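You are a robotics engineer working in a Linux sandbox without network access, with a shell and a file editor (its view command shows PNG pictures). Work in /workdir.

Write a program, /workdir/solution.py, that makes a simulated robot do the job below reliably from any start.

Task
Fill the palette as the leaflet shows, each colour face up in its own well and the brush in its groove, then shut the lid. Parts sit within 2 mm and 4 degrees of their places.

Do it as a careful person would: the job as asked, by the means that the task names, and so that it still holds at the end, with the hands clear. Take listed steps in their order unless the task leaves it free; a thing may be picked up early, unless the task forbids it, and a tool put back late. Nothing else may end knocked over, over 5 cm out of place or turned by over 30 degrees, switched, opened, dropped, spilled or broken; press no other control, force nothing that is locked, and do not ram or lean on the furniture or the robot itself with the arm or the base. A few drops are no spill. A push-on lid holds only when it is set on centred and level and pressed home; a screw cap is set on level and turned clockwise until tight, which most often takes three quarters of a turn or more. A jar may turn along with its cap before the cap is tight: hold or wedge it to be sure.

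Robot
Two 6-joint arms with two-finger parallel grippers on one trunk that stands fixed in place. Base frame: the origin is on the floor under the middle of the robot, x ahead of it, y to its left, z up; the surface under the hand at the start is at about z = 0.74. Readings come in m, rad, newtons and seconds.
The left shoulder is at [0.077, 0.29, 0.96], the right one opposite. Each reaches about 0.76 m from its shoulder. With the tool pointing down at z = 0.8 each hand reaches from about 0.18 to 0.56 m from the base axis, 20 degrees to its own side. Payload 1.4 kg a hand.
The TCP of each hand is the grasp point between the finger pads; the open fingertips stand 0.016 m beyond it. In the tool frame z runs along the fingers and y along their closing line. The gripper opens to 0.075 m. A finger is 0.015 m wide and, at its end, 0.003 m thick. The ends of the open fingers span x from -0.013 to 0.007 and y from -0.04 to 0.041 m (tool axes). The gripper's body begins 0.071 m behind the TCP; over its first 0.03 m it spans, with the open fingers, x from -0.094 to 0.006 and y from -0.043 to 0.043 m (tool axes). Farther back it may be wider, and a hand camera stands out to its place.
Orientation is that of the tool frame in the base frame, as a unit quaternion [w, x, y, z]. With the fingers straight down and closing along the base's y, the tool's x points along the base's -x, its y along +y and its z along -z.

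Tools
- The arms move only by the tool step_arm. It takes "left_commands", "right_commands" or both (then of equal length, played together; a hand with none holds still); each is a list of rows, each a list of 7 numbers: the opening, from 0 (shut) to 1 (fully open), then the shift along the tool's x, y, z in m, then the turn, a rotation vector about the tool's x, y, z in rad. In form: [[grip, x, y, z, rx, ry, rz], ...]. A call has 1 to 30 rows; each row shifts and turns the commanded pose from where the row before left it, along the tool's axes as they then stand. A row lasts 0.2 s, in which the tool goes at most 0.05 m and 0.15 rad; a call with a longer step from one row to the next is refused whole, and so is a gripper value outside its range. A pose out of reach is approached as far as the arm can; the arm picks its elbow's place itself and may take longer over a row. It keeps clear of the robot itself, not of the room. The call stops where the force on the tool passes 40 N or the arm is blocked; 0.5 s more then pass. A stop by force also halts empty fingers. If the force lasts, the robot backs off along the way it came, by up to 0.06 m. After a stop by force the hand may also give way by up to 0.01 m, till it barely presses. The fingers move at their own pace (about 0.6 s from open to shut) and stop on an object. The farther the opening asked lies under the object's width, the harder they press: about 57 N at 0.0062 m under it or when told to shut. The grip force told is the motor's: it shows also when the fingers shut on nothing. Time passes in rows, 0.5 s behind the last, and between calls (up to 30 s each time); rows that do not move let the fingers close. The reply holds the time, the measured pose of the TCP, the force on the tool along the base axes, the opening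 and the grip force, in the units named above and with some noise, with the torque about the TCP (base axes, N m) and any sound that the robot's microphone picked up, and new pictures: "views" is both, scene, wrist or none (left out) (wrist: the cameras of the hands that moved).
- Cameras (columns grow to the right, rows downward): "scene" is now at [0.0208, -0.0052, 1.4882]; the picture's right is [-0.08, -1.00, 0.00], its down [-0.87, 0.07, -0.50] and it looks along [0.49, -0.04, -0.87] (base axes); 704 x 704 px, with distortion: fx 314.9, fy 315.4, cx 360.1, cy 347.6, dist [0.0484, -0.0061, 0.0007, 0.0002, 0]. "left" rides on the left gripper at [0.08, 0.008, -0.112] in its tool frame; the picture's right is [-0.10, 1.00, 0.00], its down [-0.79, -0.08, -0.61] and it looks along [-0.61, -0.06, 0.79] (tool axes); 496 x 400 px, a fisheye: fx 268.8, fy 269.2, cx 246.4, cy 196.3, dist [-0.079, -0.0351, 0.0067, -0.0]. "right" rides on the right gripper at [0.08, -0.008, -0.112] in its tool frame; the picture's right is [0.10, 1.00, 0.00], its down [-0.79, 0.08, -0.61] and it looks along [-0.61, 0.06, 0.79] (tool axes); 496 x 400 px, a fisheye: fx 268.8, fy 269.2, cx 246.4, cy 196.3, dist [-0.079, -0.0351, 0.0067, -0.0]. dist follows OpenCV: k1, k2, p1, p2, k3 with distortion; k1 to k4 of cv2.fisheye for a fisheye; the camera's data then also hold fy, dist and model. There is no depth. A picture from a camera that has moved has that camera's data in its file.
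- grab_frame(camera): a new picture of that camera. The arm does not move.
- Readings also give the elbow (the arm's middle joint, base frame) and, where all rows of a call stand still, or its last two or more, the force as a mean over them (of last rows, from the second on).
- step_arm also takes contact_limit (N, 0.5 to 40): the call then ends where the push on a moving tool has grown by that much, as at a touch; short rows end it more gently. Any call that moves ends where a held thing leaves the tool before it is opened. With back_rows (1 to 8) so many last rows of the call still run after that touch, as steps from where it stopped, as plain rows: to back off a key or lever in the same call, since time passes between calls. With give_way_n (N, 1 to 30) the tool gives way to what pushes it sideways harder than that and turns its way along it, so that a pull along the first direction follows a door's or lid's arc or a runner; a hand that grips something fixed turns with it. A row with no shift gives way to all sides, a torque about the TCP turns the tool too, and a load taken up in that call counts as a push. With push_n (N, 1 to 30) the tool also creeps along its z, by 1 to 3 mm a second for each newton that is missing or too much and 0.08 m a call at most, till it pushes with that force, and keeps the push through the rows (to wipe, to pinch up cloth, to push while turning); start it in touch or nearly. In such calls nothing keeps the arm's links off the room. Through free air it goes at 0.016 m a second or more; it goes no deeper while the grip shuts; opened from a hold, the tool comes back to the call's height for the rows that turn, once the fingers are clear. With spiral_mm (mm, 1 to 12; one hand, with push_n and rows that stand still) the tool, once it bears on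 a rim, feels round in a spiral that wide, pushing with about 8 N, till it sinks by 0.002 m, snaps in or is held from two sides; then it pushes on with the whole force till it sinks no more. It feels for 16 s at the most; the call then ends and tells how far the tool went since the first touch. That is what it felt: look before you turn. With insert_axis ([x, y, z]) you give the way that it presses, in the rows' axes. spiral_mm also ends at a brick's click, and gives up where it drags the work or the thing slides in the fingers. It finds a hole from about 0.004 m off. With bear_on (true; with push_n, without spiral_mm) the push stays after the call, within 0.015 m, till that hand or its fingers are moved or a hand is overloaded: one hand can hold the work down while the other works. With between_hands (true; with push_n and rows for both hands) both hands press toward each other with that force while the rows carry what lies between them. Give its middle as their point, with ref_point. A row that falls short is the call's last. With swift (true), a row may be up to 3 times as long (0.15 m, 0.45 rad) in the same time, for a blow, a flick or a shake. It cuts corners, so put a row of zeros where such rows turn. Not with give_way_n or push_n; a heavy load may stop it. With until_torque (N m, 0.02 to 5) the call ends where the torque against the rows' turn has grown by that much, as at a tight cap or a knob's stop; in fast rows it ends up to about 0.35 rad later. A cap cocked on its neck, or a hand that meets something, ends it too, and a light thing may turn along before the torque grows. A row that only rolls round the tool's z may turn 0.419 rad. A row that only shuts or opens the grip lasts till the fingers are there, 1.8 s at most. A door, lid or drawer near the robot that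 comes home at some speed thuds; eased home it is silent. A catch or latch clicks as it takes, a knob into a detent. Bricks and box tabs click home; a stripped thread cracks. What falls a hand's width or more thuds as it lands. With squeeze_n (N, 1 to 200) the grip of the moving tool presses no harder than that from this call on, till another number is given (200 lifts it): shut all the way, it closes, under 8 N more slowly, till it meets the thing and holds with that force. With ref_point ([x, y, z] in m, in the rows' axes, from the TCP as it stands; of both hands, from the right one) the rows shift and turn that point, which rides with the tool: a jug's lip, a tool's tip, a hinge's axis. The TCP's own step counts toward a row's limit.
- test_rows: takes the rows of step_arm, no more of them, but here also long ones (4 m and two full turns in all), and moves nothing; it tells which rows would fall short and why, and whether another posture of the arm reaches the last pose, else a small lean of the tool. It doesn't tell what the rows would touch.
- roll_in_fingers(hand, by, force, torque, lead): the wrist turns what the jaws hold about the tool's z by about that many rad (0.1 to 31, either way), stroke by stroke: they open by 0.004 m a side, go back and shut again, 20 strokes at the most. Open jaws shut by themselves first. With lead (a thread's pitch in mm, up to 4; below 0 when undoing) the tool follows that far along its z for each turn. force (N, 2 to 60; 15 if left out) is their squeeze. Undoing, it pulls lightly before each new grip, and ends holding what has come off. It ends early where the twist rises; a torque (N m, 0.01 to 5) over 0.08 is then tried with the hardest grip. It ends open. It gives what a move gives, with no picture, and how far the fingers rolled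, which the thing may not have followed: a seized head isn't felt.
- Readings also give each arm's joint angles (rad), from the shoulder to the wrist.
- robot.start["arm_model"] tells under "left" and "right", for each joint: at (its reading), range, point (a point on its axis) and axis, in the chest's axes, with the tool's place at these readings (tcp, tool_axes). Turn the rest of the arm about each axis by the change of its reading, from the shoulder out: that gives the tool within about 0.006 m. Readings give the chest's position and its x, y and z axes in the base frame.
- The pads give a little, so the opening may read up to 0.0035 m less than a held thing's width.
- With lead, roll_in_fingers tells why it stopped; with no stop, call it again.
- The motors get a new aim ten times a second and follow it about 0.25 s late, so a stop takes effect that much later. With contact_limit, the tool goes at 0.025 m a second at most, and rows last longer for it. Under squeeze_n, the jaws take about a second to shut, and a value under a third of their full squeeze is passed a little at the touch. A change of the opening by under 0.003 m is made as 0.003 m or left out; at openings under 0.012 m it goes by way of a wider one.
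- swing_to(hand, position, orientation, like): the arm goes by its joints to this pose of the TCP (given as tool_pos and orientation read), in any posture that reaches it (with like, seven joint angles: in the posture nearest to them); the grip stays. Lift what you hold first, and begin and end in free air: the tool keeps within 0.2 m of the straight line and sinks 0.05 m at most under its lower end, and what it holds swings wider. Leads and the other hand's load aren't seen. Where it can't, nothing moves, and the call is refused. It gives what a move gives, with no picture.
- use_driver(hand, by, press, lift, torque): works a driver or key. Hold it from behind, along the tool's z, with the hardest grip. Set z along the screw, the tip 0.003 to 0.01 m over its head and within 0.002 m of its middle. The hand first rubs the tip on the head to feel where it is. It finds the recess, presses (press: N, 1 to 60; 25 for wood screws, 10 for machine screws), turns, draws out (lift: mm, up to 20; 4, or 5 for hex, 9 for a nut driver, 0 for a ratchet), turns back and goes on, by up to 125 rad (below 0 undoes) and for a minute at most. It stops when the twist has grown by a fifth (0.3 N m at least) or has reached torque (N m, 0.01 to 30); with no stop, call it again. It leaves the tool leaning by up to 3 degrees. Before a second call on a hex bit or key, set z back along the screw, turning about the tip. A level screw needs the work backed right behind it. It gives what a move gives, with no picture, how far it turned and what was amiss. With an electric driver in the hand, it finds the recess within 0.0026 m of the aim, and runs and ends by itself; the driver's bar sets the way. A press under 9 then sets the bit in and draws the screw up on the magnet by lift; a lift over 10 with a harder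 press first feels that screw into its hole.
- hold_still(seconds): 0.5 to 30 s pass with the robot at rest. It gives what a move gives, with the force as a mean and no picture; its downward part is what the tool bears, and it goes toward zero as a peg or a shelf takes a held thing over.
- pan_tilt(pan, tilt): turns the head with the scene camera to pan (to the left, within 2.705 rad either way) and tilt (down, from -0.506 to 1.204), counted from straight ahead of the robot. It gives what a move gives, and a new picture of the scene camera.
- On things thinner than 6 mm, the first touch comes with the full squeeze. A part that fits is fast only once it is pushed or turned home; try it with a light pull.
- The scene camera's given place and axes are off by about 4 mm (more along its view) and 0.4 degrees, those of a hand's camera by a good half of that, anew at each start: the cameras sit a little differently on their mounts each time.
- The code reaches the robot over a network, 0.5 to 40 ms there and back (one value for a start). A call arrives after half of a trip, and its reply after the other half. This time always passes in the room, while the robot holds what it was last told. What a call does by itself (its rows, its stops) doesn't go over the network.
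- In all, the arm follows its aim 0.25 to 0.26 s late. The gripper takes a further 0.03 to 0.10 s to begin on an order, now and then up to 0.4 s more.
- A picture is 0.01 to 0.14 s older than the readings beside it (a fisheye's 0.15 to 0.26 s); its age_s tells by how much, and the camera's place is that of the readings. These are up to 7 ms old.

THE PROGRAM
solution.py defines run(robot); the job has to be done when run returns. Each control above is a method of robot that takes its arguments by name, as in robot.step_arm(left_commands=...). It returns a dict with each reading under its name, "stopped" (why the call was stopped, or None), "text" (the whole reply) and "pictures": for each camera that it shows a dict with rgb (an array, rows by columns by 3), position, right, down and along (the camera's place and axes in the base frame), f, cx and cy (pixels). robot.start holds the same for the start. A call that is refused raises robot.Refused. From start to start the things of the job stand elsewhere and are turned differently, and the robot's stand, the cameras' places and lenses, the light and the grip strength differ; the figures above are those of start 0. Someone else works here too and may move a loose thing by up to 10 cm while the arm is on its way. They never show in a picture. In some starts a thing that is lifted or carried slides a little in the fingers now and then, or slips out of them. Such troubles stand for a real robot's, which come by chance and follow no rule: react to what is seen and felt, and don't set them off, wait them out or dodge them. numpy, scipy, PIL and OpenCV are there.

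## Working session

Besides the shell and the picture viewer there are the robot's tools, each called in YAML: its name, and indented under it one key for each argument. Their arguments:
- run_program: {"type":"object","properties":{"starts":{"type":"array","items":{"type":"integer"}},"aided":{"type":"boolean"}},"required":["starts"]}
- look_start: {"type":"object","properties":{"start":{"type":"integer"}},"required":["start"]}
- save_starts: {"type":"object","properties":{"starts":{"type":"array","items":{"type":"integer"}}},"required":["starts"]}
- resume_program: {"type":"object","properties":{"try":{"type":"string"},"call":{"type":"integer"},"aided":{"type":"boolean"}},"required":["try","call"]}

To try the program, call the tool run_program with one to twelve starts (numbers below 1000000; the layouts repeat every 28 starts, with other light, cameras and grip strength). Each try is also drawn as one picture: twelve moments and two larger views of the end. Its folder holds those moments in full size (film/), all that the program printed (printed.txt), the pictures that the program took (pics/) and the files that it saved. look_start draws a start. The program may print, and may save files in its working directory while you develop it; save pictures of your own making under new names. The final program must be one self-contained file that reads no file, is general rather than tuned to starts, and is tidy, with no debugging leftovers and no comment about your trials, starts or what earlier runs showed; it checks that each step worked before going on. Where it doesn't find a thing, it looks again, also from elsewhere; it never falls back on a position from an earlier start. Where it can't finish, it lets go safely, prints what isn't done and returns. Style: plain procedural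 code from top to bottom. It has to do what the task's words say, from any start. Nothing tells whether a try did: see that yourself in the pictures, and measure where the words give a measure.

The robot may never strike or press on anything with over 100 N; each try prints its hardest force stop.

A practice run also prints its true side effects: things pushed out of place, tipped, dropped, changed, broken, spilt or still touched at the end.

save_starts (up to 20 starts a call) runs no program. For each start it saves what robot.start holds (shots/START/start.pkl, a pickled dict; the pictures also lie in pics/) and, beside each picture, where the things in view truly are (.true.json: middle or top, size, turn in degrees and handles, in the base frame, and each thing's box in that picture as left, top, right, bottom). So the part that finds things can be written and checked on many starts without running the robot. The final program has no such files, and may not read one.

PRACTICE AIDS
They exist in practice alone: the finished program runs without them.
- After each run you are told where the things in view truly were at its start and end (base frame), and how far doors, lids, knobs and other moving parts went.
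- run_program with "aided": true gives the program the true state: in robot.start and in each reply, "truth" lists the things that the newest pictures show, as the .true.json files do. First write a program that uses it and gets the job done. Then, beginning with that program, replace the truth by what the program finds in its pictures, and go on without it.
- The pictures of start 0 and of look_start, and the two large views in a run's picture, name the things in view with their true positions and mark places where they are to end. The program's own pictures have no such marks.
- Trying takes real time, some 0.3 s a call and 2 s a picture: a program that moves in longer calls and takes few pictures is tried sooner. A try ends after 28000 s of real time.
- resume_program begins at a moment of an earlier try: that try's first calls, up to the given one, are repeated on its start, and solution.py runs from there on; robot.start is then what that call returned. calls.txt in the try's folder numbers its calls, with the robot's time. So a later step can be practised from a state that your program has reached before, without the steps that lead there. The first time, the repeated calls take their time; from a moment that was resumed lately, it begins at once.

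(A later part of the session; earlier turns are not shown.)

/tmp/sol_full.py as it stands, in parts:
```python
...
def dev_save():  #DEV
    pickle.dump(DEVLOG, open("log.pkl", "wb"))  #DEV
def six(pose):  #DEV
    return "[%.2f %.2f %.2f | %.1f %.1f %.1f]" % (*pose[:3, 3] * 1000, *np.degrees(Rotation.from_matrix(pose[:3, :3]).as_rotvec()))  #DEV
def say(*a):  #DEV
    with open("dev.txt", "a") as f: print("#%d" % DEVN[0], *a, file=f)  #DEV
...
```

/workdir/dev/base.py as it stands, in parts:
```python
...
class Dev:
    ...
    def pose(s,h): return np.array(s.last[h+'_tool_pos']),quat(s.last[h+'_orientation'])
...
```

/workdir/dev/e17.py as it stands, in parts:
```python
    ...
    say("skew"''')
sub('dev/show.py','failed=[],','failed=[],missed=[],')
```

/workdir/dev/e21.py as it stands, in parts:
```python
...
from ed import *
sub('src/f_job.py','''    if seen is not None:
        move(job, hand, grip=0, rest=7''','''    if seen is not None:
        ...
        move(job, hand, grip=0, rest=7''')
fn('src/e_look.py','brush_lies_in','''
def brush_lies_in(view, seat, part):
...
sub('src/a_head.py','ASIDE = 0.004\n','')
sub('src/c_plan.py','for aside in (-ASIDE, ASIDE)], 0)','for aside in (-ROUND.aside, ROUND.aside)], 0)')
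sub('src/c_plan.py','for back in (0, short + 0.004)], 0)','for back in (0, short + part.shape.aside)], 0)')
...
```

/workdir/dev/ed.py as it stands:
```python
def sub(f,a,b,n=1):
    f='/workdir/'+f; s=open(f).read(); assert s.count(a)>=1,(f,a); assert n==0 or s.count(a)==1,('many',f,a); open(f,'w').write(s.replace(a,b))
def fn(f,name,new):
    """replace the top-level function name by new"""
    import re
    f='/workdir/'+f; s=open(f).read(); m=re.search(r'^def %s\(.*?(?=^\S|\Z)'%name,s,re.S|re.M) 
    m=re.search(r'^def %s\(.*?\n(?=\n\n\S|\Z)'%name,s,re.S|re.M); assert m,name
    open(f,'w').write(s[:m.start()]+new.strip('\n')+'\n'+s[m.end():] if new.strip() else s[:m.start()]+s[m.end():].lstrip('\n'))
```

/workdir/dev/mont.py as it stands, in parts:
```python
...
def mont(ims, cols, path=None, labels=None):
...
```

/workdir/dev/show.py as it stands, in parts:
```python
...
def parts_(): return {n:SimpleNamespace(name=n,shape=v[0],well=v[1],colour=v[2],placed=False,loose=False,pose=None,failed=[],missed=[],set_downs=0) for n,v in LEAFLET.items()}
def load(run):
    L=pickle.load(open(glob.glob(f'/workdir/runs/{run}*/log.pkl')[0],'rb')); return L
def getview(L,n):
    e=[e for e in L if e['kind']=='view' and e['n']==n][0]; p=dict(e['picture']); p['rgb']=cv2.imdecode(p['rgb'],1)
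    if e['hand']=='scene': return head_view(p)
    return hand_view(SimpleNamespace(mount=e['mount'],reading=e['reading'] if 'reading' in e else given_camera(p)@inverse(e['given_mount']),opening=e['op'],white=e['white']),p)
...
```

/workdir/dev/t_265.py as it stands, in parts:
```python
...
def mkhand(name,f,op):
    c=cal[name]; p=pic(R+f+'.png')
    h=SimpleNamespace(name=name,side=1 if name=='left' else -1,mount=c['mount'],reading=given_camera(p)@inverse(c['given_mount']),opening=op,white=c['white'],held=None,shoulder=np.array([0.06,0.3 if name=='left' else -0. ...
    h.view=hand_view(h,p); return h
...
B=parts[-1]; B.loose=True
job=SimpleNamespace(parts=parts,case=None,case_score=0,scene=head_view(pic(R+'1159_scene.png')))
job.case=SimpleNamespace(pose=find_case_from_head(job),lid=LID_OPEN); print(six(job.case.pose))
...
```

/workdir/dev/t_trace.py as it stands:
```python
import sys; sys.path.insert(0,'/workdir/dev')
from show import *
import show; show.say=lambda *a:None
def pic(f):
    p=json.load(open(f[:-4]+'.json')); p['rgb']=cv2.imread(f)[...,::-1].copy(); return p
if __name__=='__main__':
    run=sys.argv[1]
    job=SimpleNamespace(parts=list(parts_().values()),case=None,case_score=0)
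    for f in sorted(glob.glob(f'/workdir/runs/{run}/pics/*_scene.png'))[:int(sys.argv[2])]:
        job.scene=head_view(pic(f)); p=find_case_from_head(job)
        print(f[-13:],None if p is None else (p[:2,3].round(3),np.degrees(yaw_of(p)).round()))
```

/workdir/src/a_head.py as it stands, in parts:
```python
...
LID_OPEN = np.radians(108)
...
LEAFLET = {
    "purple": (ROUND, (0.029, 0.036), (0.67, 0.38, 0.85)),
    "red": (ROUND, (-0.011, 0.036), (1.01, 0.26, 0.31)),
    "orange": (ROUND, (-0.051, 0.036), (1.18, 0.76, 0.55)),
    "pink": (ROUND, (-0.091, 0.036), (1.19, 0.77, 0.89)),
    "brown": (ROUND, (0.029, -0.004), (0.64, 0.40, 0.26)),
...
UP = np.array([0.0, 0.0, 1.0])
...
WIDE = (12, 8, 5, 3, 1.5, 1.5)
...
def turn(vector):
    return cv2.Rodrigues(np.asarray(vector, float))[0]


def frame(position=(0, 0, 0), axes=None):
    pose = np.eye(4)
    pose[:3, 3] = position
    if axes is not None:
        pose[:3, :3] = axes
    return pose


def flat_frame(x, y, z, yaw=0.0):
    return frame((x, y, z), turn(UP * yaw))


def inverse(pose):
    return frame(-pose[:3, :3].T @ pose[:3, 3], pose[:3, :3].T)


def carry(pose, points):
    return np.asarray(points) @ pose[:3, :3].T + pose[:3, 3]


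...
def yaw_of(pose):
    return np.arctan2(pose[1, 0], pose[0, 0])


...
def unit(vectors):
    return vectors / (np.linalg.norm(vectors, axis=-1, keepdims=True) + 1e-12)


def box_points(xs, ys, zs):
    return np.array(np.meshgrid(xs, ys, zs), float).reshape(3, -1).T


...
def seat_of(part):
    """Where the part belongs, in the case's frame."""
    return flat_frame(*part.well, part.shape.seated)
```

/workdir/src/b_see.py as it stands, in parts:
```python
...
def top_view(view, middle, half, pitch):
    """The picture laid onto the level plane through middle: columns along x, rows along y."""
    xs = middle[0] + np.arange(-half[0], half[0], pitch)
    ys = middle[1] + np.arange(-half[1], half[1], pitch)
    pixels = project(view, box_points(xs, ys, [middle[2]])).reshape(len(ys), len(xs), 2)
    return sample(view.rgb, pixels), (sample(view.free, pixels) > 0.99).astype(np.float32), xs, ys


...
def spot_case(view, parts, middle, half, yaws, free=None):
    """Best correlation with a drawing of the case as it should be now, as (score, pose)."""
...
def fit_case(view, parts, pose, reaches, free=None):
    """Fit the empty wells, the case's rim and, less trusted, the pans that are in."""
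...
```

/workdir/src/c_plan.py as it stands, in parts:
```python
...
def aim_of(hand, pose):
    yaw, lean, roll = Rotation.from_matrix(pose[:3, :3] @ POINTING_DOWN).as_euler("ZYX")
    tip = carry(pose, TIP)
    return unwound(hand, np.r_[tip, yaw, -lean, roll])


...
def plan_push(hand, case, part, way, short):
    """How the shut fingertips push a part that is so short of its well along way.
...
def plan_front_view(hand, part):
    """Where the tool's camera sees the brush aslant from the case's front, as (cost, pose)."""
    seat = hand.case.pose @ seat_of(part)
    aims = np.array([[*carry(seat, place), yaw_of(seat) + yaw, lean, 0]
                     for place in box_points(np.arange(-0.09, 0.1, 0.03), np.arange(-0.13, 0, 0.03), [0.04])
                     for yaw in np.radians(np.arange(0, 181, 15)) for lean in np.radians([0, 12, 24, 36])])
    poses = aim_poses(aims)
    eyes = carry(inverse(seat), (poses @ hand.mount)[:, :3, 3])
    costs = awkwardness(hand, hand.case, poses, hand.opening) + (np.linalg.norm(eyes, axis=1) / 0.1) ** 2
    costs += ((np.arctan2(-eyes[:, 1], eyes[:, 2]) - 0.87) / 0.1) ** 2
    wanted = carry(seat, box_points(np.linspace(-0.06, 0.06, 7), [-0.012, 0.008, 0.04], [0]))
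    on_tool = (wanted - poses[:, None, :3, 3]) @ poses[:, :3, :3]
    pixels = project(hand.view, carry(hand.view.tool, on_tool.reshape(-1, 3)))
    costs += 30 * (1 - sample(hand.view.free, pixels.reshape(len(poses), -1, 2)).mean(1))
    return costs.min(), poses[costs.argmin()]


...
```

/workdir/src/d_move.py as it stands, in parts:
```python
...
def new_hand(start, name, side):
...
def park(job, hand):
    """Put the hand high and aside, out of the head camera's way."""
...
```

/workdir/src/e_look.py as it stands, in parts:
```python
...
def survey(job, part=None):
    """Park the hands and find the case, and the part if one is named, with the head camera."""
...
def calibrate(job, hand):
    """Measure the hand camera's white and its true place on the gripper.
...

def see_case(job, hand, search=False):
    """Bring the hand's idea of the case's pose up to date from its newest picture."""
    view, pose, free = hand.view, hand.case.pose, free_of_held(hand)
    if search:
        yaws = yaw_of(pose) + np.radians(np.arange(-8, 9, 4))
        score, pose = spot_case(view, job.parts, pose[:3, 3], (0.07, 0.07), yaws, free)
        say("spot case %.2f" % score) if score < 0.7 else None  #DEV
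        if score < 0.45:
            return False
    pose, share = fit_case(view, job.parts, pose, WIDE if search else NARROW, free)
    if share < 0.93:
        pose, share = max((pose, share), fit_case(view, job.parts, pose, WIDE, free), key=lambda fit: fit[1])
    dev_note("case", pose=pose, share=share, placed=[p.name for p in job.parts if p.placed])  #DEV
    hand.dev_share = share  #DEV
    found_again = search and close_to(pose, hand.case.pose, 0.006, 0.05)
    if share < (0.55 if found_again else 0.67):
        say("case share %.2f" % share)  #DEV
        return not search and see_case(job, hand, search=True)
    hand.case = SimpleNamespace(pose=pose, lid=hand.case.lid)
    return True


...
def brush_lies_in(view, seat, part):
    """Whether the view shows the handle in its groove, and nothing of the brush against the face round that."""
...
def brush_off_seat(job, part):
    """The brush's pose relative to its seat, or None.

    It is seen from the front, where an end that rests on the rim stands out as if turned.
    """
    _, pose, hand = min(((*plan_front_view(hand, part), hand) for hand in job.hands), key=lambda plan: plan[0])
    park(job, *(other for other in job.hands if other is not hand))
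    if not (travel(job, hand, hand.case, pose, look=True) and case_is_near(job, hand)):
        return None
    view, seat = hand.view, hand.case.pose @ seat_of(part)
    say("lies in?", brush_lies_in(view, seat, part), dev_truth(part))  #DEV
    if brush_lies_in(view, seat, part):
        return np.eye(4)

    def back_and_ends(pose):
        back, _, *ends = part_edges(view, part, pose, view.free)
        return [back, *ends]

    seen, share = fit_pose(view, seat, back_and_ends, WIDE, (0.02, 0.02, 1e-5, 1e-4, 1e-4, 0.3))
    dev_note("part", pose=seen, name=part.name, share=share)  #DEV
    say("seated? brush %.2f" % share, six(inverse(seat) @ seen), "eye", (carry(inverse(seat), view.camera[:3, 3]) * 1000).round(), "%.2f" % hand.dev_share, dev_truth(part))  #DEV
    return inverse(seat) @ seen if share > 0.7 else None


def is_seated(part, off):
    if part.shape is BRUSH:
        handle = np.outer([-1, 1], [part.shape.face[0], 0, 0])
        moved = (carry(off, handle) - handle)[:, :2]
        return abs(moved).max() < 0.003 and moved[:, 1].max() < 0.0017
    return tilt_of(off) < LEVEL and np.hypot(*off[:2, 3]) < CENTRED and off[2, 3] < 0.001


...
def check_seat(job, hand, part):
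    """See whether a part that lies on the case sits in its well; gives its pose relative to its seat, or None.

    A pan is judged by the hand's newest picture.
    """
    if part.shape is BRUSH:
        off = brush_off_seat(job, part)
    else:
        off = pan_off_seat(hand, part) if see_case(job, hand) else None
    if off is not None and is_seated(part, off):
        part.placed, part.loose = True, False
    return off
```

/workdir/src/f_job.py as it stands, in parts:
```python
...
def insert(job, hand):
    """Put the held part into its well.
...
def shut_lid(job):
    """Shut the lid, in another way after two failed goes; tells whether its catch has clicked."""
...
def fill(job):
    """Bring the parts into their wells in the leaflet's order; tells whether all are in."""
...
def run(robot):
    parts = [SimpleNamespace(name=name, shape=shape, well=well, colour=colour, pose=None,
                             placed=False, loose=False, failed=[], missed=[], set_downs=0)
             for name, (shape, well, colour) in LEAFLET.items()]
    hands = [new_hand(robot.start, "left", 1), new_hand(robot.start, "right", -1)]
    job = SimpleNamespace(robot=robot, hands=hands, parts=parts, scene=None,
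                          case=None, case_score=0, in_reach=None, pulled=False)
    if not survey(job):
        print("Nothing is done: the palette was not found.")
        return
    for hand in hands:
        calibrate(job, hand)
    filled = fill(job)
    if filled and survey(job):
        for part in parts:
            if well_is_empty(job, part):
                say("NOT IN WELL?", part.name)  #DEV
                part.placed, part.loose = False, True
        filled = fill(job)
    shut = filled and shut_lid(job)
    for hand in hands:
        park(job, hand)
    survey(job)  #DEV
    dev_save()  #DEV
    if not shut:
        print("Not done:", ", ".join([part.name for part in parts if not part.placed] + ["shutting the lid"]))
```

```bash
cd /workdir; cat > dev/t_265b.py <<'EOF'
import sys; sys.path.insert(0,'/workdir/dev')
from t_265 import *
ims=[]
for n in ('1044','1160','1656'):
    h=mkhand('left',n+'_left',0.075); h.case=job.case; v=h.view; pose=job.case.pose
    yaws=yaw_of(pose)+np.radians(np.arange(-8,9,4))
    for dz in (-0.03,-0.02,-0.01,0,0.01,0.02):
        s,p=spot_case(v,parts,pose[:3,3]+dz*UP,(0.07,0.07),yaws)
        q,sh=fit_case(v,parts,p,WIDE); q,sh=max((q,sh),fit_case(v,parts,q,WIDE),key=lambda f:f[1])
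        print(n,dz,'%.2f'%s,six(inverse(pose)@p),'fit %.2f'%sh,six(inverse(pose)@q),brush_lies_in(v,q@seat_of(B),B))
    top,seen,xs,ys=top_view(v,pose[:3,3],(0.2,0.13),0.001); ims.append(np.ascontiguousarray(np.clip(top*(0.5+0.5*seen[...,None])*170,0,255).astype(np.uint8)[::-1,:,::-1]))
mont(ims,3,'/workdir/view/a.png',[0,1,2])
EOF
python dev/t_265b.py
```

```text
[599.88 -105.73 751.00 | 0.0 0.0 168.0]
1044 -0.03 0.37 [-44.35 1.84 -30.00 | 0.0 0.0 -4.0] fit 0.25 [-44.91 1.20 -26.59 | -3.0 -0.1 -6.0] False
1044 -0.02 0.37 [-29.50 -10.34 -20.00 | 0.0 0.0 -4.0] fit 0.20 [-10.60 -20.81 -11.58 | 5.4 -2.8 -7.2] True
1044 -0.01 0.35 [-17.58 -23.15 -10.00 | 0.0 0.0 -4.0] fit 0.19 [-5.60 -31.52 -2.08 | 2.4 -2.0 -6.4] True
1044 0 0.32 [55.52 -35.25 0.00 | 0.0 0.0 0.0] fit 0.16 [54.55 -32.99 -1.13 | 0.4 2.1 0.0] True
1044 0.01 0.37 [-45.50 50.66 10.00 | 0.0 0.0 0.0] fit 0.98 [-11.54 12.67 24.31 | 4.9 3.4 2.0] False
1044 0.02 0.41 [-26.92 20.87 20.00 | 0.0 0.0 -4.0] fit 0.98 [-10.73 12.01 24.72 | 4.7 3.3 1.9] False
1160 -0.03 0.36 [-41.41 2.46 -30.00 | 0.0 0.0 0.0] fit 0.22 [-30.27 7.30 -23.21 | 0.6 1.0 -1.8] True
1160 -0.02 0.36 [-29.50 -10.34 -20.00 | 0.0 0.0 -4.0] fit 0.20 [-25.74 -16.51 -14.91 | 6.1 -4.0 -8.4] True
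1160 -0.01 0.33 [-29.94 -22.71 -10.00 | 0.0 0.0 -4.0] fit 0.20 [-21.53 -25.56 -8.43 | 5.7 -0.2 -3.7] True
1160 0 0.30 [-15.09 -34.89 0.00 | 0.0 0.0 -4.0] fit 0.21 [-13.34 -34.89 -0.03 | 2.7 -0.5 -4.3] True
1160 0.01 0.37 [-45.50 50.66 10.00 | 0.0 0.0 0.0] fit 0.97 [-8.85 10.27 25.42 | 4.4 3.0 1.7] True
1160 0.02 0.42 [-23.36 18.56 20.00 | 0.0 0.0 -4.0] fit 0.98 [-8.74 10.13 25.49 | 4.3 3.0 1.7] True
1656 -0.03 0.36 [-37.85 0.15 -30.00 | 0.0 0.0 -4.0] fit 0.25 [-34.35 -2.92 -23.70 | -4.1 0.3 -5.4] True
1656 -0.02 0.35 [-29.50 -10.34 -20.00 | 0.0 0.0 -4.0] fit 0.20 [-26.40 -16.19 -15.67 | 6.8 -3.1 -7.2] True
1656 -0.01 0.33 [-29.94 -22.71 -10.00 | 0.0 0.0 -4.0] fit 0.20 [-21.54 -24.91 -8.87 | 5.7 -0.3 -3.8] True
1656 0 0.30 [-12.15 -34.27 0.00 | 0.0 0.0 -4.0] fit 0.21 [-10.58 -37.12 2.54 | 1.3 -1.0 -5.0] True
1656 0.01 0.38 [-41.94 48.35 10.00 | 0.0 0.0 0.0] fit 0.98 [-11.05 12.34 24.77 | 4.6 3.2 2.2] True
1656 0.02 0.43 [-26.92 20.87 20.00 | 0.0 0.0 -4.0] fit 0.97 [-8.92 10.78 25.67 | 4.4 3.0 1.6] True
```

View /workdir/view/a.png

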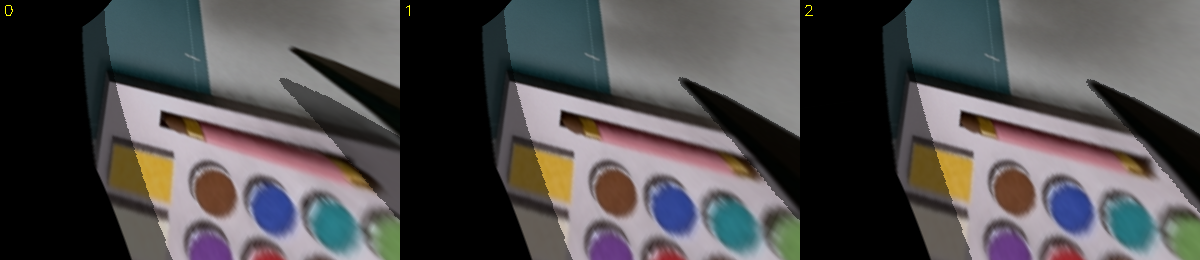

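```bash
cd /workdir; cat > /tmp/e.py <<'EOF'
import sys; sys.path.insert(0,'/workdir/dev')
from ed import *
sub('src/e_look.py','''def see_case(job, hand, search=False):''','''def search_case(job, view, guess, free):
    """The case's rough pose near guess in a hand's picture, or None.

    Seen aslant from afar, the case is much distorted by the error in the hand's tilt, so several tilts are tried.
    """
    eye = view.camera[:3, 3]
    level_axis = unit(np.cross(UP, guess[:3, 3] - eye))
    yaws = yaw_of(guess) + np.radians(np.arange(-8, 9, 4))
    for tilts, least in (((0.0,), 0.45), ((-0.12, -0.06, 0.06, 0.12), 0.55)):
        matches = []
        for tilt in tilts:
            camera = frame(eye, turn(tilt * level_axis) @ view.camera[:3, :3])
            tilted = SimpleNamespace(**{**vars(view), "camera": camera})
            matches.append((*spot_case(tilted, job.parts, guess[:3, 3], (0.07, 0.07), yaws, free), camera))
        score, pose, camera = max(matches, key=lambda match: match[0])
        say("spot case", np.round([match[0] for match in matches], 2)) if score < 0.7 or len(tilts) > 1 else None  #DEV
        if score > least:
            return view.camera @ inverse(camera) @ pose
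    return None


def see_case(job, hand, search=False):''')
sub('src/e_look.py','''        yaws = yaw_of(pose) + np.radians(np.arange(-8, 9, 4))
        score, pose = spot_case(view, job.parts, pose[:3, 3], (0.07, 0.07), yaws, free)
        say("spot case %.2f" % score) if score < 0.7 else None  #DEV
        if score < 0.45:
            return False
''','''        pose = search_case(job, view, pose, free)
        if pose is None:
            return False
''')
EOF
python /tmp/e.py; python dev/t_265.py; grep -h "spot case" runs/04[2-8]*/dev.txt | awk '{print $4}' | sort -n | uniq -c | tr '\n' ';'
```

```text
[599.88 -105.73 751.00 | 0.0 0.0 168.0]
spot case [0.32]
spot case [0.37 0.38 0.49 0.79]
1044_left seen True 0.9807391983342011 [-9.58 11.20 25.24 | 4.6 3.2 1.8]
   eye [ 160. -116.   99.] lies in False
spot case [0.33]
spot case [0.37 0.38 0.47 0.79]
1048_left seen True 0.9823303009097271 [-9.63 10.93 25.54 | 4.5 3.2 1.8]
   eye [ 159. -117.   99.] lies in False
spot case [0.34]
spot case [0.34 0.39 0.47 0.77]
1081_left seen True 0.9765458422174841 [-8.24 9.52 26.15 | 4.3 3.1 1.7]
   eye [ 161. -120.   94.] lies in False
spot case [0.32]
spot case [0.36 0.37 0.52 0.8 ]
1126_left seen True 0.9809898955300564 [-11.67 13.24 24.30 | 5.0 3.3 1.8]
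   eye [ 160. -117.  104.] lies in False
spot case [0.3]
spot case [0.36 0.37 0.51 0.78]
1160_left seen True 0.9736428696107523 [-8.57 10.00 25.58 | 4.3 3.0 1.7]
   eye [ 160. -115.   96.] lies in True
spot case [0.31]
spot case [0.36 0.37 0.51 0.79]
1196_left seen True 0.9693050525952751 [-8.08 9.91 26.14 | 4.3 2.9 1.5]
   eye [ 161. -116.   99.] lies in True
spot case [0.3]
spot case [0.36 0.37 0.53 0.79]
1656_left seen True 0.9696038251366121 [-8.79 10.71 25.73 | 4.4 3.0 1.5]
   eye [ 161. -117.  100.] lies in True
1660_right seen True 0.9336144954701656 [-4.37 3.05 -4.97 | -0.0 -1.8 -0.7]
   eye [146.   8. 119.] lies in False
spot case [0.64]
1130_right seen True 0.9372751446895042 [-3.33 1.36 -5.41 | -0.4 -1.6 -0.4]
   eye [143.  -1. 106.] lies in False
left 7.784196102421338 [ 0.6   0.04  0.79 -0.21  0.63  0.  ] [ 163. -109.  100.]
right 17.892567928989155 [ 0.54  0.05  0.79 -0.21  0.63  0.  ] [226. -94. 100.]
      1 0.03;      3 0.04;      3 0.05;      1 0.06;      2 0.07;      1 0.09;      1 0.13;      1 0.16;      1 0.22;      1 0.31;      1 0.32;      1 0.33;      1 0.34;      3 0.35;      5 0.39;      4 0.40;      9 0.41;      5 0.42;      3 0.43;      2 0.44;      2 0.45;      2 0.46;      3 0.47;      1 0.48;      1 0.49;      4 0.50;      1 0.51;      3 0.52;      4 0.53;      2 0.55;      1 0.56;      9 0.57;      6 0.58;      3 0.59;      1 0.60;      4 0.61;      2 0.62;      3 0.63;      3 0.64;      5 0.65;      2 0.66;      4 0.67;      7 0.68;      9 0.69;      2 0.70;
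```

```bash
cd /workdir; cat > /tmp/e.py <<'EOF'
import sys; sys.path.insert(0,'/workdir/dev')
from ed import *
fn('src/e_look.py','search_case','''
def search_case(job, view, guess, free):
    """The case's rough pose near guess in a hand's picture, or None.

    Seen aslant from afar, the case is much distorted by the error in the hand's tilt,
    so other tilts are tried if the match is poor.
    """
    eye = view.camera[:3, 3]
    level_axis = unit(np.cross(UP, guess[:3, 3] - eye))
    yaws = yaw_of(guess) + np.radians(np.arange(-8, 9, 4))
    best_score, best = 0.45, None
    for tilt in (0.0, -0.06, 0.06, -0.12, 0.12):
        camera = frame(eye, turn(tilt * level_axis) @ view.camera[:3, :3])
        tilted = SimpleNamespace(**{**vars(view), "camera": camera})
        score, pose = spot_case(tilted, job.parts, guess[:3, 3], (0.07, 0.07), yaws, free)
        say("spot case %.2f tilt %.2f" % (score, tilt)) if score < 0.7 or tilt else None  #DEV
        score -= 0.1 * bool(tilt)
        if score > best_score:
            best_score, best = score, view.camera @ inverse(camera) @ pose
        if best_score > 0.6:
            break
    return best
''')
EOF
python /tmp/e.py; cat > dev/t_tilt.py <<'EOF'
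import sys,re; sys.path.insert(0,'/workdir/dev')
from show import *
import show; show.dev_note=lambda *a,**k:None
for d in sorted(glob.glob('/workdir/runs/04[2-8]_start*')):
    try: T=open(d+'/dev.txt').read().split('\n')
    except: continue
    L=None; case=None; nxt=''
    for i,l in enumerate(T):
        m=re.match(r'#(\d+) (?:case at|watch .* MOVED) \[(.*)\] (\S+)',l)
        if m: case=flat_frame(*map(float,m.group(2).split()),0.751,np.radians(float(m.group(3))))
        m=re.match(r'#(\d+) spot case (\S+)',l)
        if m and float(m.group(2))<0.6:
            L=L or pickle.load(open(d+'/log.pkl','rb')); n=int(m.group(1)); v=getview(L,n)
            notes=[e for e in L if e['kind']=='case']; pl=min(notes,key=lambda e:abs(e['n']-n))['placed']
            parts=list(parts_().values())
            for p in parts: p.placed=p.name in pl
            out=[]; show.say=lambda s,*a:out.append(s.split()[2] if s.startswith('spot') else '')
            h=SimpleNamespace(view=v,case=SimpleNamespace(pose=case,lid=LID_OPEN),held=None,dev_share=0)
            ok=see_case(SimpleNamespace(parts=parts),h,search=True)
            old=[e['share'] for e in notes if e['n']==n]
            print(d[-12:],n,'old',m.group(2),np.round(old[:1],2),'| new',' '.join(out),ok,'%.2f'%h.dev_share,six(inverse(case)@h.case.pose) if ok else '', '|',T[i+1].split(' ',1)[-1][:14])
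EOF
time timeout 550 python dev/t_tilt.py > /tmp/tilt.txt; wc -l /tmp/tilt.txt; grep -v "129 " /tmp/tilt.txt | cut -c1-150 | head -70
```

```text
91 /tmp/tilt.txt
/042_start16 187 old 0.57 [0.95] | new 0.31 0.32 0.33 0.31 0.29 False 0.00  | pushed (-13.3 
042_start209 32 old 0.35 [] | new 0.35 0.38 0.68 0.49 0.68 True 0.92 [51.34 21.55 12.79 | 5.1 1.1 0.9] | watch 0.35 0.3
042_start209 39 old 0.34 [] | new 0.34 0.40 0.68 0.51 0.73 True 0.93 [6.09 14.60 13.26 | 5.0 1.1 0.8] | watch 0.35 0.3
042_start209 54 old 0.42 [] | new 0.41 0.49 0.27 0.42 0.36 False 0.00  | watch 0.40 0.4
042_start209 239 old 0.59 [0.96] | new 0.53 0.53 0.42 0.45 0.32 True 0.84 [7.92 5.04 -3.62 | 1.0 -3.3 -1.9] | pushed (-13.5 
042_start209 298 old 0.44 [] | new 0.47 0.32 0.69 0.37 0.60 True 0.94 [2.39 10.09 14.17 | 4.7 1.3 1.8] | watch 0.44 0.4
042_start209 300 old 0.45 [0.97] | new 0.47 0.32 0.69 0.36 0.60 True 0.94 [2.97 9.79 14.21 | 4.7 1.3 1.8] | lies in? True 
042_start237 208 old 0.57 [0.96] | new 0.50 0.50 0.28 0.43 0.15 True 0.88 [63.11 12.36 -3.88 | 1.0 -3.0 -2.3] | pushed (-12.9 
042_start237 273 old 0.53 [0.95] | new 0.50 0.36 0.76 True 0.94 [57.13 15.39 14.34 | 4.0 1.4 1.9] | lies in? True 
/042_start38 209 old 0.52 [0.96] | new 0.34 0.35 0.31 0.35 0.32 False 0.00  | pushed (-12.0 
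/042_start40 36 old 0.55 [1.] | new 0.55 0.41 0.38 0.44 0.32 True 1.00 [-30.69 -12.42 1.94 | 2.4 -1.6 -2.2] | search left 0.
/042_start45 159 old 0.13 [] | new 0.13 0.44 0.06 0.44 0.00 False 0.00  | search left 0.
/042_start45 160 old 0.49 [0.42] | new 0.48 0.60 0.27 0.40 0.17 True 0.96 [-30.95 11.26 -27.39 | -0.9 2.0 2.9] | case share 0.4
/042_start45 164 old 0.58 [0.98] | new 0.59 0.89 True 0.98 [42.89 -0.89 -23.82 | 3.7 -1.7 4.7] | search right 0
/042_start45 223 old 0.47 [0.9] | new 0.46 0.44 0.39 0.37 0.32 True 0.79 [8.42 -13.87 1.58 | 1.7 0.2 4.9] | pushed (-13.4 
/042_start45 237 old 0.58 [0.91] | new 0.48 0.50 0.36 0.47 0.36 True 0.84 [5.33 -11.44 3.21 | 2.9 0.6 5.0] | case skew [5.8
/043_start41 26 old 0.32 [] | new 0.32 0.38 0.71 True 0.91 [37.08 18.82 13.40 | 5.1 0.9 -0.1] | watch 0.36 0.3
/043_start41 31 old 0.33 [] | new 0.31 0.39 0.72 True 0.92 [36.32 18.20 13.17 | 4.8 0.9 0.0] | watch 0.35 0.3
/043_start41 36 old 0.31 [] | new 0.31 0.39 0.71 True 0.91 [36.95 18.75 13.59 | 5.0 0.9 -0.0] | watch 0.37 0.3
/043_start41 141 old 0.55 [0.94] | new 0.54 0.35 0.73 True 0.89 [-5.96 13.70 13.78 | 5.6 1.8 1.6] | case skew [-5.
/043_start41 201 old 0.53 [0.5] | new 0.55 0.59 0.50 0.59 0.46 True 0.78 [-5.50 -0.62 -2.70 | -0.5 -2.1 -0.4] | case share 0.5
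/043_start41 203 old 0.57 [0.54] | new 0.58 0.62 0.53 0.58 0.49 True 0.71 [-7.36 -1.38 -0.45 | -0.5 -1.8 -0.4] | case share 0.5
/043_start41 205 old 0.52 [0.49] | new 0.55 0.61 0.51 0.60 0.46 True 0.74 [-7.07 -0.98 -3.59 | -0.8 -1.6 -0.2] | case share 0.4
/043_start41 236 old 0.59 [0.97] | new 0.53 0.57 0.43 0.50 0.35 True 0.97 [-2.54 2.18 -5.16 | -0.4 -2.4 -1.2] | pushed (-12.7 
/044_start45 191 old 0.47 [0.89] | new 0.46 0.44 0.41 0.37 0.35 True 0.76 [35.28 -44.01 2.36 | 1.2 0.6 4.1] | pushed (-13.7 
045_start101 197 old 0.44 [] | new 0.46 0.43 0.40 0.37 0.33 True 0.78 [10.38 -7.07 1.43 | 3.2 -0.2 5.2] | watch 0.45 0.4
045_start101 199 old 0.46 [0.87] | new 0.46 0.46 0.41 0.39 0.33 True 0.82 [11.21 -6.71 0.97 | 3.4 -0.8 5.0] | pushed (-12.1 
/045_start45 201 old 0.45 [0.8] | new 0.46 0.45 0.40 0.39 0.34 True 0.82 [10.94 -14.36 1.13 | 2.1 0.1 5.0] | pushed (-13.5 
/045_start45 226 old 0.53 [0.55] | new 0.28 0.33 0.26 0.36 0.26 False 0.00  | pushed (-12.6 
/045_start73 80 old 0.16 [] | new 0.16 0.30 0.04 0.45 0.00 False 0.00  | search left 0.
/045_start73 81 old 0.46 [0.93] | new 0.46 0.56 0.29 0.37 0.09 True 0.93 [-29.13 3.04 -25.80 | -1.2 0.8 0.9] | search left 0.
/045_start73 85 old 0.48 [0.95] | new 0.48 0.78 True 0.94 [41.20 -3.33 -21.79 | 3.4 -1.7 4.5] | search right 0
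/045_start73 113 old 0.22 [] | new 0.19 0.32 0.04 0.38 0.00 False 0.00  | search left 0.
/045_start73 114 old 0.41 [] | new 0.41 0.49 0.14 0.38 0.06 False 0.00  | search left 0.
/045_start73 118 old 0.42 [] | new 0.34 0.77 True 0.92 [68.62 -29.73 -25.42 | 3.7 -1.5 3.3] | search right 0
/045_start73 119 old 0.58 [0.99] | new 0.58 0.90 True 0.99 [50.92 -18.74 -25.27 | 4.9 -0.6 1.8] | search right 0
/045_start73 231 old 0.47 [0.88] | new 0.46 0.42 0.42 0.35 0.41 True 0.76 [31.26 -42.85 3.57 | 2.3 1.5 3.3] | pushed (-13.2 
048_start265 26 old 0.35 [] | new 0.35 0.37 0.68 0.46 0.66 True 0.91 [49.36 21.46 13.07 | 4.7 1.0 0.8] | watch 0.35 0.3
048_start265 33 old 0.35 [] | new 0.35 0.36 0.76 True 0.93 [8.72 14.93 12.20 | 4.5 0.8 1.7] | watch 0.35 0.3
048_start265 47 old 0.50 [0.56] | new 0.48 0.49 0.43 0.38 0.37  False 0.55  | case share 0.5
048_start265 52 old 0.43 [] | new 0.44 0.51 0.31 0.46 0.38 False 0.00  | watch 0.42 0.4
048_start265 148 old 0.50 [0.96] | new 0.47 0.31 0.69 0.30 0.70 True 0.90 [5.84 16.70 13.07 | 5.1 1.5 2.0] | case skew [5.7
048_start265 215 old 0.50 [0.63] | new 0.54 0.55 0.47 0.53 0.43 True 0.90 [6.25 1.77 -0.22 | -0.5 -2.3 0.3] | case share 0.6
048_start265 217 old 0.52 [0.64] | new 0.57 0.58 0.51 0.52 0.45 True 0.90 [5.89 1.90 1.36 | -0.6 -2.3 0.1] | case share 0.6
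048_start265 219 old 0.51 [0.63] | new 0.55 0.59 0.51 0.53 0.45 True 0.89 [5.12 0.93 0.37 | -0.7 -2.2 0.2] | case share 0.6
048_start265 243 old 0.57 [0.97] | new 0.51 0.54 0.43 0.46 0.33 True 0.85 [9.72 5.24 -3.30 | 0.1 -2.5 -1.1] | pushed (-14.3 
real	1m0.883s
user	0m57.681s
sys	0m1.238s
```

```bash
cd /workdir; cat > /tmp/e.py <<'EOF'
import sys; sys.path.insert(0,'/workdir/dev')
from ed import *
sub('src/c_plan.py','''    """Where the tool's camera sees the brush aslant from the case's front, as (cost, pose)."""
''','''    """Where the tool's camera sees the brush aslant from the case's front, as (cost, pose).

    Places near those from which it has looked in vain cost more.
    """
''')
sub('src/c_plan.py','''    wanted = carry(seat, box_points(np.linspace(-0.06, 0.06, 7)''','''    for eye in part.lookouts:
        costs += 3 * np.exp(-(np.linalg.norm(eyes - eye, axis=1) / 0.04) ** 2)
    wanted = carry(seat, box_points(np.linspace(-0.06, 0.06, 7)''')
sub('src/e_look.py','''    park(job, *(other for other in job.hands if other is not hand))
''','''    part.lookouts.append(carry(inverse(hand.case.pose @ seat_of(part)) @ pose, hand.mount[:3, 3]))
    say("lookout", hand.name, "%.1f" % _, (part.lookouts[-1] * 1000).round())  #DEV
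    park(job, *(other for other in job.hands if other is not hand))
''')
sub('src/e_look.py','''    if off is not None and is_seated(part, off):
        part.placed, part.loose = True, False
    return off''','''    if off is not None:
        part.lookouts = []
        if is_seated(part, off):
            part.placed, part.loose = True, False
    return off''')
sub('src/f_job.py','failed=[], missed=[], set_downs=0)','failed=[], missed=[], lookouts=[], set_downs=0)')
sub('dev/show.py','missed=[],','missed=[],lookouts=[],')
EOF
python /tmp/e.py; cat > dev/t_265c.py <<'EOF'
import sys; sys.path.insert(0,'/workdir/dev')
from t_265 import *
H=[mkhand('left','1160_left',0.075),mkhand('right','1660_right',0.018)]
for k in range(6):
    for h in H: h.case=job.case
    c,p,h=min(((*plan_front_view(h,B),h) for h in H),key=lambda x:x[0])
    B.lookouts.append(carry(inverse(job.case.pose@seat_of(B))@p,h.mount[:3,3])); print(h.name,'%.1f'%c,aim_of(h,p).round(2),(B.lookouts[-1]*1000).round())
EOF
python dev/t_265c.py; grep -n "pan_tilt" runs/047_start265/calls.txt | awk '{printf "%s ",$1}' | cut -d: -f1- | tr ' ' '\n' | cut -d: -f1 | tr '\n' ' '; ls runs/047_start265/pics/*scene.png | sed 's/.*\///;s/_scene.png//' | sort -n | tr '\n' ' '
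cat > /tmp/resume_brush.py <<'EOF'
def run(robot):
    start = dict(robot.start); start["pictures"] = {n: robot.grab_frame(camera=n)["pictures"][n] for n in ("left", "right")}
    parts = [SimpleNamespace(name=name, shape=shape, well=well, colour=colour, pose=None,
                             placed=name != "brush", loose=name == "brush", failed=[], missed=[], lookouts=[], set_downs=0)
             for name, (shape, well, colour) in LEAFLET.items()]
    hands = [new_hand(start, "left", 1), new_hand(start, "right", -1)]
    job = SimpleNamespace(robot=robot, hands=hands, parts=parts, scene=None, case=None, case_score=0, in_reach=None, pulled=True)
    survey(job)
    for hand in hands:
        calibrate(job, hand)
    for k in range(4):
        say("probe", brush_off_seat(job, parts[-1])); survey(job)
    parts[-1].lookouts = []
    print(fill(job), shut_lid(job))
    for hand in hands:
        park(job, hand)
    dev_save()
EOF
cp /tmp/resume_brush.py dev/resume_brush.py; cat build.py | head -4
```

```text
[599.88 -105.73 751.00 | 0.0 0.0 168.0]
left 7.8 [ 0.6   0.04  0.79 -0.21  0.63  0.  ] [ 163. -109.  100.]
left 8.9 [ 0.53  0.02  0.79 -0.99  0.42  0.  ] [ 167. -160.  126.]
left 10.9 [ 0.52 -0.04  0.79 -1.52  0.63 -0.  ] [ 116. -141.  100.]
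left 11.1 [ 0.53 -0.01  0.79 -0.73  0.63  0.  ] [ 201. -114.  100.]
left 12.4 [ 0.53  0.02  0.79 -0.99  0.42  0.  ] [ 167. -160.  126.]
left 13.1 [ 0.6   0.04  0.79 -0.21  0.63  0.  ] [ 163. -109.  100.]
5 16 25 60 61 124 165 223 284 322 386 426 477 530 574 660 733 816 897 934 1006 1010 1039 1043 1070 1088 1118 1122 1154 1158 1191 1195 1230 1234 1316 1334 1361 1365 1390 1394 1422 1426 1460 1464 1494 1512 1516 1520 1549 1553 1557 1561 1591 1595 1599 1617  000 006 021 033 073 074 143 187 248 312 351 417 458 510 564 609 697 771 855 937 974 1047 1051 1080 1084 1111 1129 1159 1163 1195 1199 1232 1236 1271 1275 1358 1376 1403 1407 1432 1436 1464 1468 1502 1506 1536 1554 1558 1562 1591 1595 1599 1603 1633 1637 1641 1659 import glob,sys,re
extra=[a for a in sys.argv[1:] if a.endswith('.py')]
final='final' in sys.argv
s='\n\n'.join(open(f).read() for f in sorted(glob.glob('/workdir/src/*.py'))+extra)
```

```bash
cd /workdir; python build.py dev/resume_brush.py
```

```text
2042 lines
```

resume_program:
  try: "047_start265"
  call: 1006
  aided: true

```text
start 265: the program ran to its end; ended at 1650 s after 295 calls; force stops 0; side effects: none; picture: runs/049_start265/film.png
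truly, at the start (base frame, m): palette case middle [0.587, -0.06, 0.745], turned 176.0 degrees; round colour pan middle [0.48, 0.247, 0.748], turned -93.0 degrees; round colour pan middle [0.537, -0.34, 0.748], turned -85.0 degrees; round colour pan middle [0.544, 0.176, 0.748], turned -93.0 degrees; round colour pan middle [0.473, 0.112, 0.748], turned -93.0 degrees; round colour pan middle [0.477, 0.18, 0.748], turned -93.0 degrees; round colour pan middle [0.548, 0.244, 0.748], turned -93.0 degrees; round colour pan middle [0.519, -0.265, 0.748], turned -16.0 degrees; round colour pan middle [0.541, 0.109, 0.748], turned -93.0 degrees; oblong powder pan middle [0.478, -0.449, 0.748], turned -85.0 degrees; oblong powder pan middle [0.545, -0.428, 0.748], turned -85.0 degrees; double-ended brush middle [0.465, -0.322, 0.756], turned -85.0 degrees; face cloth middle [0.546, 0.416, 0.758], its own corners [[0.644, 0.504, 0.756], [0.455, 0.505, 0.747], [0.446, 0.353, 0.747], [0.644, 0.326, 0.751]], 39% lying open; face cloth tray middle [0.545, 0.415, 0.76], turned -90.0 degrees; palette lid middle [0.58, -0.151, 0.81], turned to 108.7 degrees (shut 0.0, open 108.0); pan and brush tray middle [0.505, -0.361, 0.748], turned -85.0 degrees
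truly, at the end (base frame, m): palette case middle [0.602, -0.108, 0.745], turned 168.0 degrees; round colour pan middle [0.684, -0.161, 0.75], turned -115.0 degrees; round colour pan middle [0.645, -0.153, 0.75], turned -102.0 degrees; round colour pan middle [0.606, -0.145, 0.75], turned 6.0 degrees; round colour pan middle [0.566, -0.137, 0.75], turned -150.0 degrees; round colour pan middle [0.693, -0.122, 0.75], turned -126.0 degrees; round colour pan middle [0.653, -0.113, 0.75], turned 13.0 degrees; round colour pan middle [0.614, -0.105, 0.75], turned -103.0 degrees; round colour pan middle [0.575, -0.097, 0.75], turned -45.0 degrees; oblong powder pan middle [0.513, -0.126, 0.75], turned -12.0 degrees; oblong powder pan middle [0.521, -0.086, 0.75], turned -12.0 degrees; double-ended brush middle [0.611, -0.066, 0.751], turned -12.0 degrees; pan and brush tray middle [0.503, -0.361, 0.748], turned -84.0 degrees; face cloth middle [0.546, 0.416, 0.758], its own corners [[0.644, 0.504, 0.756], [0.455, 0.505, 0.747], [0.446, 0.353, 0.747], [0.644, 0.326, 0.751]], 39% lying open; face cloth tray middle [0.545, 0.415, 0.76], turned -90.0 degrees; pressed pan tray middle [0.511, 0.178, 0.745], turned -93.0 degrees
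truly, parts that move: palette lid turns from 0 (shut) to 108 (open) degrees: 108.7 at the start, -0 to 110 on the way, -0 at the end
True True
```

```bash
cd /workdir; cut -c1-170 runs/049_start265/dev.txt | grep -vE "^#[0-9]+ +\[|mount" | grep -v "^ " | head -90
```

```text
#1 case at [ 0.6   -0.106] 168.0
#4 restated [-1.71 1.46 -0.79 | -0.1 -0.3 0.2] joints 0.007
#7 restated [-1.70 0.02 0.90 | 0.0 0.0 0.0] joints 0.007
#7 lookout left 7.8 [ 164. -108.  100.]
#8 spot case 0.31 tilt 0.00
#8 spot case 0.38 tilt -0.06
#8 spot case 0.52 tilt 0.06
#8 spot case 0.37 tilt -0.12
#8 spot case 0.75 tilt 0.12
#8 lies in? False TRUTH [-2. -1.  2.] tilt 15
#8 seated? brush 0.87 [-2.19 1.55 -0.00 | -0.0 0.0 -2.1] eye [ 162. -116.   97.] 0.97 TRUTH [-2. -1.  2.] tilt 15
#8 probe [[ 9.99333139e-01  3.65140736e-02  2.74169882e-09 -2.18572414e-03]
#8 restated [-0.19 -1.12 -1.11 | 0.1 0.0 0.1] joints 0.006
#9 lookout left 9.9 [ 164. -153.  137.]
#10 lies in? False TRUTH [-2. -1.  2.] tilt 15
#10 seated? brush 0.88 [-3.34 1.63 0.00 | -0.0 0.0 -1.7] eye [ 163. -155.  138.] 0.98 TRUTH [-2. -1.  2.] tilt 15
#10 probe [[ 9.99569318e-01  2.93458499e-02  4.85866853e-08 -3.34168358e-03]
#10 restated [-1.98 -0.75 0.41 | -0.1 -0.0 0.1] joints 0.007
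#11 lookout left 11.4 [ 192. -133.  106.]
#12 spot case 0.39 tilt 0.00
#12 spot case 0.36 tilt -0.06
#12 spot case 0.69 tilt 0.06
#12 spot case 0.38 tilt -0.12
#12 spot case 0.22 tilt 0.12
#12 lies in? False TRUTH [-2. -1.  2.] tilt 15
#12 seated? brush 0.88 [-1.22 1.50 -0.00 | -0.0 0.0 -2.4] eye [ 194. -130.  101.] 0.98 TRUTH [-2. -1.  2.] tilt 15
#12 probe [[ 9.99113077e-01  4.21077216e-02  7.93237888e-09 -1.22347676e-03]
#12 restated [-4.12 0.02 -0.30 | -0.1 -0.3 0.1] joints 0.014
#13 lookout left 13.0 [ 146. -166.  112.]
#14 spot case 0.69 tilt 0.00
#14 lies in? False TRUTH [-2. -1.  2.] tilt 15
#14 seated? brush 0.87 [-1.83 2.07 -0.00 | -0.0 -0.0 -2.8] eye [ 141. -169.  117.] 0.98 TRUTH [-2. -1.  2.] tilt 15
#14 probe [[ 9.98819467e-01  4.85764684e-02 -4.24819544e-09 -1.83331852e-03]
#14 restated [-0.84 -0.33 -1.70 | 0.0 -0.1 -0.1] joints 0.009
#16 head at well brush 0.86
#16 hardest 7.8 []
#16 lookout left 8.4 [ 162. -133.  105.]
#17 spot case 0.50 tilt 0.00
#17 spot case 0.39 tilt -0.06
#17 spot case 0.67 tilt 0.06
#17 spot case 0.38 tilt -0.12
#17 spot case 0.18 tilt 0.12
#17 lies in? False TRUTH [-2. -1.  2.] tilt 15
#17 seated? brush 0.85 [-2.72 1.66 -0.00 | -0.0 0.0 -2.0] eye [ 161. -132.  109.] 0.97 TRUTH [-2. -1.  2.] tilt 15
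#17 restated [0.37 -1.50 -0.41 | 0.1 0.0 0.1] joints 0.005
#18 head at well brush 0.86
#18 == brush right turn 0.0 lean 40  [8.7 4.5 3.5]
#19 spot case 0.61 tilt 0.00
#19 spot brush 0.88
#19 skew [-1.00 -0.97 -1.93 | 0.0 -0.1 2.9] aim [ 0.62 -0.07  0.79 -0.26  0.7   0.  ]
#21 round [10.5  2.   1.5] [6, 10]
#21 SETTLE STOP None [-0.016 -0.004 -0.012]
#21 restated [-0.80 -0.01 1.00 | -0.1 0.0 0.1] joints 0.005
#22 head at well brush 0.87
#22 lookout left 8.3 [ 161. -133.  107.]
#23 spot case 0.56 tilt 0.00
#23 spot case 0.38 tilt -0.06
#23 spot case 0.57 tilt 0.06
#23 spot case 0.42 tilt -0.12
#23 spot case 0.14 tilt 0.12
#23 lies in? False TRUTH [-1. -0.  2.] tilt 15
#23 seated? brush 0.88 [-2.20 2.65 -0.00 | -0.0 0.0 -2.6] eye [ 158. -135.  109.] 0.97 TRUTH [-1. -0.  2.] tilt 15
#23 restated [-0.31 -0.06 0.10 | -0.1 -0.0 0.0] joints 0.002
#24 head at well brush 0.86
#24 == brush right turn 0.0 lean 40  [11.2  7.6  3.6]
#25 spot brush 0.89
#25 skew [2.63 -1.42 -3.79 | 0.1 -1.3 2.9] aim [ 0.61 -0.07  0.79 -0.26  0.7   0.  ]
#27 round [-2.2  3.1  1.3] [5, 10]
#28 round [2.3 0.8 0.9] [10, 10]
#28 SETTLE STOP None [-0.009 -0.01  -0.016]
#28 restated [0.88 0.77 -0.21 | 0.1 0.2 -0.1] joints 0.003
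#29 head at well brush 0.86
#29 lookout left 8.3 [ 161. -133.  107.]
#30 spot case 0.55 tilt 0.00
#30 spot case 0.39 tilt -0.06
#30 spot case 0.58 tilt 0.06
#30 spot case 0.42 tilt -0.12
#30 spot case 0.17 tilt 0.12
#30 lies in? False TRUTH [-2. -0.  2.] tilt 15
#30 seated? brush 0.88 [-1.34 2.71 -0.00 | -0.0 0.0 -2.5] eye [ 160. -136.  108.] 0.95 TRUTH [-2. -0.  2.] tilt 15
#30 restated [-1.42 -0.32 -0.80 | 0.1 -0.2 0.1] joints 0.005
#31 head at well brush 0.87
#31 == brush right turn 0.0 lean 40  [15.7 12.1  3.6]
#32 spot brush 0.90
#32 skew [1.75 -1.68 -3.50 | 0.0 -0.8 2.7] aim [ 0.61 -0.07  0.79 -0.26  0.7   0.  ]
#34 round [-1.9  4.   1.5] [7, 10]
#35 round [3.5 0.4 0.8] [10, 10]
#35 SETTLE STOP None [-0.011 -0.01  -0.015]
#35 restated [-0.09 0.05 0.60 | -0.1 0.3 -0.0] joints 0.002
#36 head at well brush 0.87
```

```bash
cd /workdir; cut -c1-150 runs/049_start265/dev.txt | grep -vE "^#[0-9]+ +\[|mount|spot case|restated|lies in\? False|lookout|head at" | grep -v "^ " | awk -F'[# ]' '$2>=36'; grep -h "seated? brush\|lies in" runs/0[34]*/dev.txt | grep -c "lies in? False"; grep -c "== brush" runs/0[34]*/dev.txt | awk -F: '{print $2}' | sort -n | uniq -c
```

```text
#37 seated? brush 0.87 [-1.09 2.65 -0.00 | -0.0 0.0 -2.4] eye [ 161. -135.  110.] 0.97 TRUTH [-2. -0.  2.] tilt 15
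#38 == brush right turn 0.0 lean 40  [22.  18.4  3.6]
#39 spot brush 0.90
#39 skew [4.17 -1.50 -5.42 | 0.1 -1.2 2.6] aim [ 0.61 -0.07  0.79 -0.26  0.7   0.  ]
#41 round [-1.5  3.5  1.6] [5, 10]
#42 round [5.2 0.7 1.1] [10, 10]
#42 SETTLE STOP None [-0.009 -0.011 -0.015]
#44 search left 0.45 [0.487 0.467]
#44 FIT brush 0 [0.6  0.6  0.57]
#45 search left 0.52 [0.475 0.457]
#45 FIT brush 0 [0.56 0.56 0.63]
#46 search left 0.47 [0.523 0.329]
#46 FIT brush 0 [0.6 0.6 0.6]
#47 search left 0.57 [ 0.609 -0.093]
#48 search left 0.00 [0.211 0.011]
#49 search right 0.00 None
#50 search right 0.00 [ 0.619 -0.211]
#51 search right 0.89 [ 0.6   -0.074]
#52 search right 0.89 [ 0.595 -0.072]
#53 search right 0.15 [ 0.549 -0.134]
#54 seated? brush 0.87 [-1.36 2.61 -0.00 | -0.0 0.0 -2.4] eye [ 159. -117.   98.] 0.99 TRUTH [-2. -0.  2.] tilt 15
#55 == brush right turn 0.0 lean 35  [31.5 27.9  3.5]
#56 spot brush 0.91
#56 skew [3.57 -1.95 -3.88 | 0.0 0.0 2.4] aim [ 0.61 -0.07  0.79 -0.26  0.61  0.  ]
#58 round [1.6 0.6 1.3] [6, 10]
#58 SETTLE STOP None [-0.013 -0.003 -0.017]
#60 seated? brush 0.87 [-1.39 2.87 -0.00 | -0.0 0.0 -2.5] eye [ 163. -132.  113.] 0.97 TRUTH [-2. -0.  2.] tilt 15
#61 == brush right turn 0.0 lean 40  [42.9 39.3  3.6]
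#62 spot brush 0.90
#62 skew [3.17 -1.48 -3.73 | 0.0 -0.9 2.9] aim [ 0.61 -0.07  0.79 -0.26  0.7   0.  ]
#64 round [19.8  2.1  1.6] [6, 10]
#64 SETTLE STOP None [-0.017 -0.002 -0.011]
#66 lies in? True TRUTH [-0. -2.  0.] tilt 1
#66 no plan
#67 lid right 2.9 [ 0.53 -0.22  0.82  0.17  0.35  0.  ] [ 45. -23.  10.]
#69 over lid True 0.93 [ 22.6 -43.8  30.8]
#69 on lid? True [ 21.2 -50.7  16.5]  [-1.  -1.3  2.4]
#69    ! 1642.2 right None ['heard: click']
#69 pressed [-3.7 -1.8  4.5] heard: click
10
     21 0
     54 1
      7 2
      1 3
      1 6
```

```bash
cd /workdir; cat > dev/t_265d.py <<'EOF'
import sys; sys.path.insert(0,'/workdir/dev')
from t_265 import *
H=[mkhand('left','1160_left',0.075),mkhand('right','1660_right',0.018)]
for h in H:
    for way in (1,-1):
        c,p=plan_push(h,job.case,B,np.array([way,0,0.]),0.004); print(h.name,way,'%.1f'%c,aim_of(h,job.case.pose@p).round(2))
ns=['995','1000','1008','1014','1015','1022','1025']
mont([cv2.resize(cv2.imread(R+n+'_right.png')[0:260,130:390],None,fx=1.9,fy=1.9,interpolation=cv2.INTER_CUBIC) for n in ns],4,'/workdir/view/b.png',ns)
EOF
python dev/t_265d.py; grep -c "lies in? False" runs/0[34]*/dev.txt | grep -v ":0"; grep -h -A3 "push brush" runs/04[0-8]*/dev.txt | grep -E "^#[0-9]+ push brush" | awk '{print $4,$5}' | sort | uniq -c
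```

```text
[599.88 -105.73 751.00 | 0.0 0.0 168.0]
left 1 inf [ 0.69 -0.08  0.75 -3.35 -0.    0.  ]
left -1 3.2 [ 0.53 -0.05  0.76 -0.47  0.52  0.  ]
right 1 12.4 [ 0.68 -0.08  0.76  0.05  0.79  0.  ]
right -1 1.8 [ 0.53 -0.05  0.76 -0.21  0.35  0.  ]
runs/049_start265/dev.txt:10
     21 [-1. 0.
     14 [1. 0.
```

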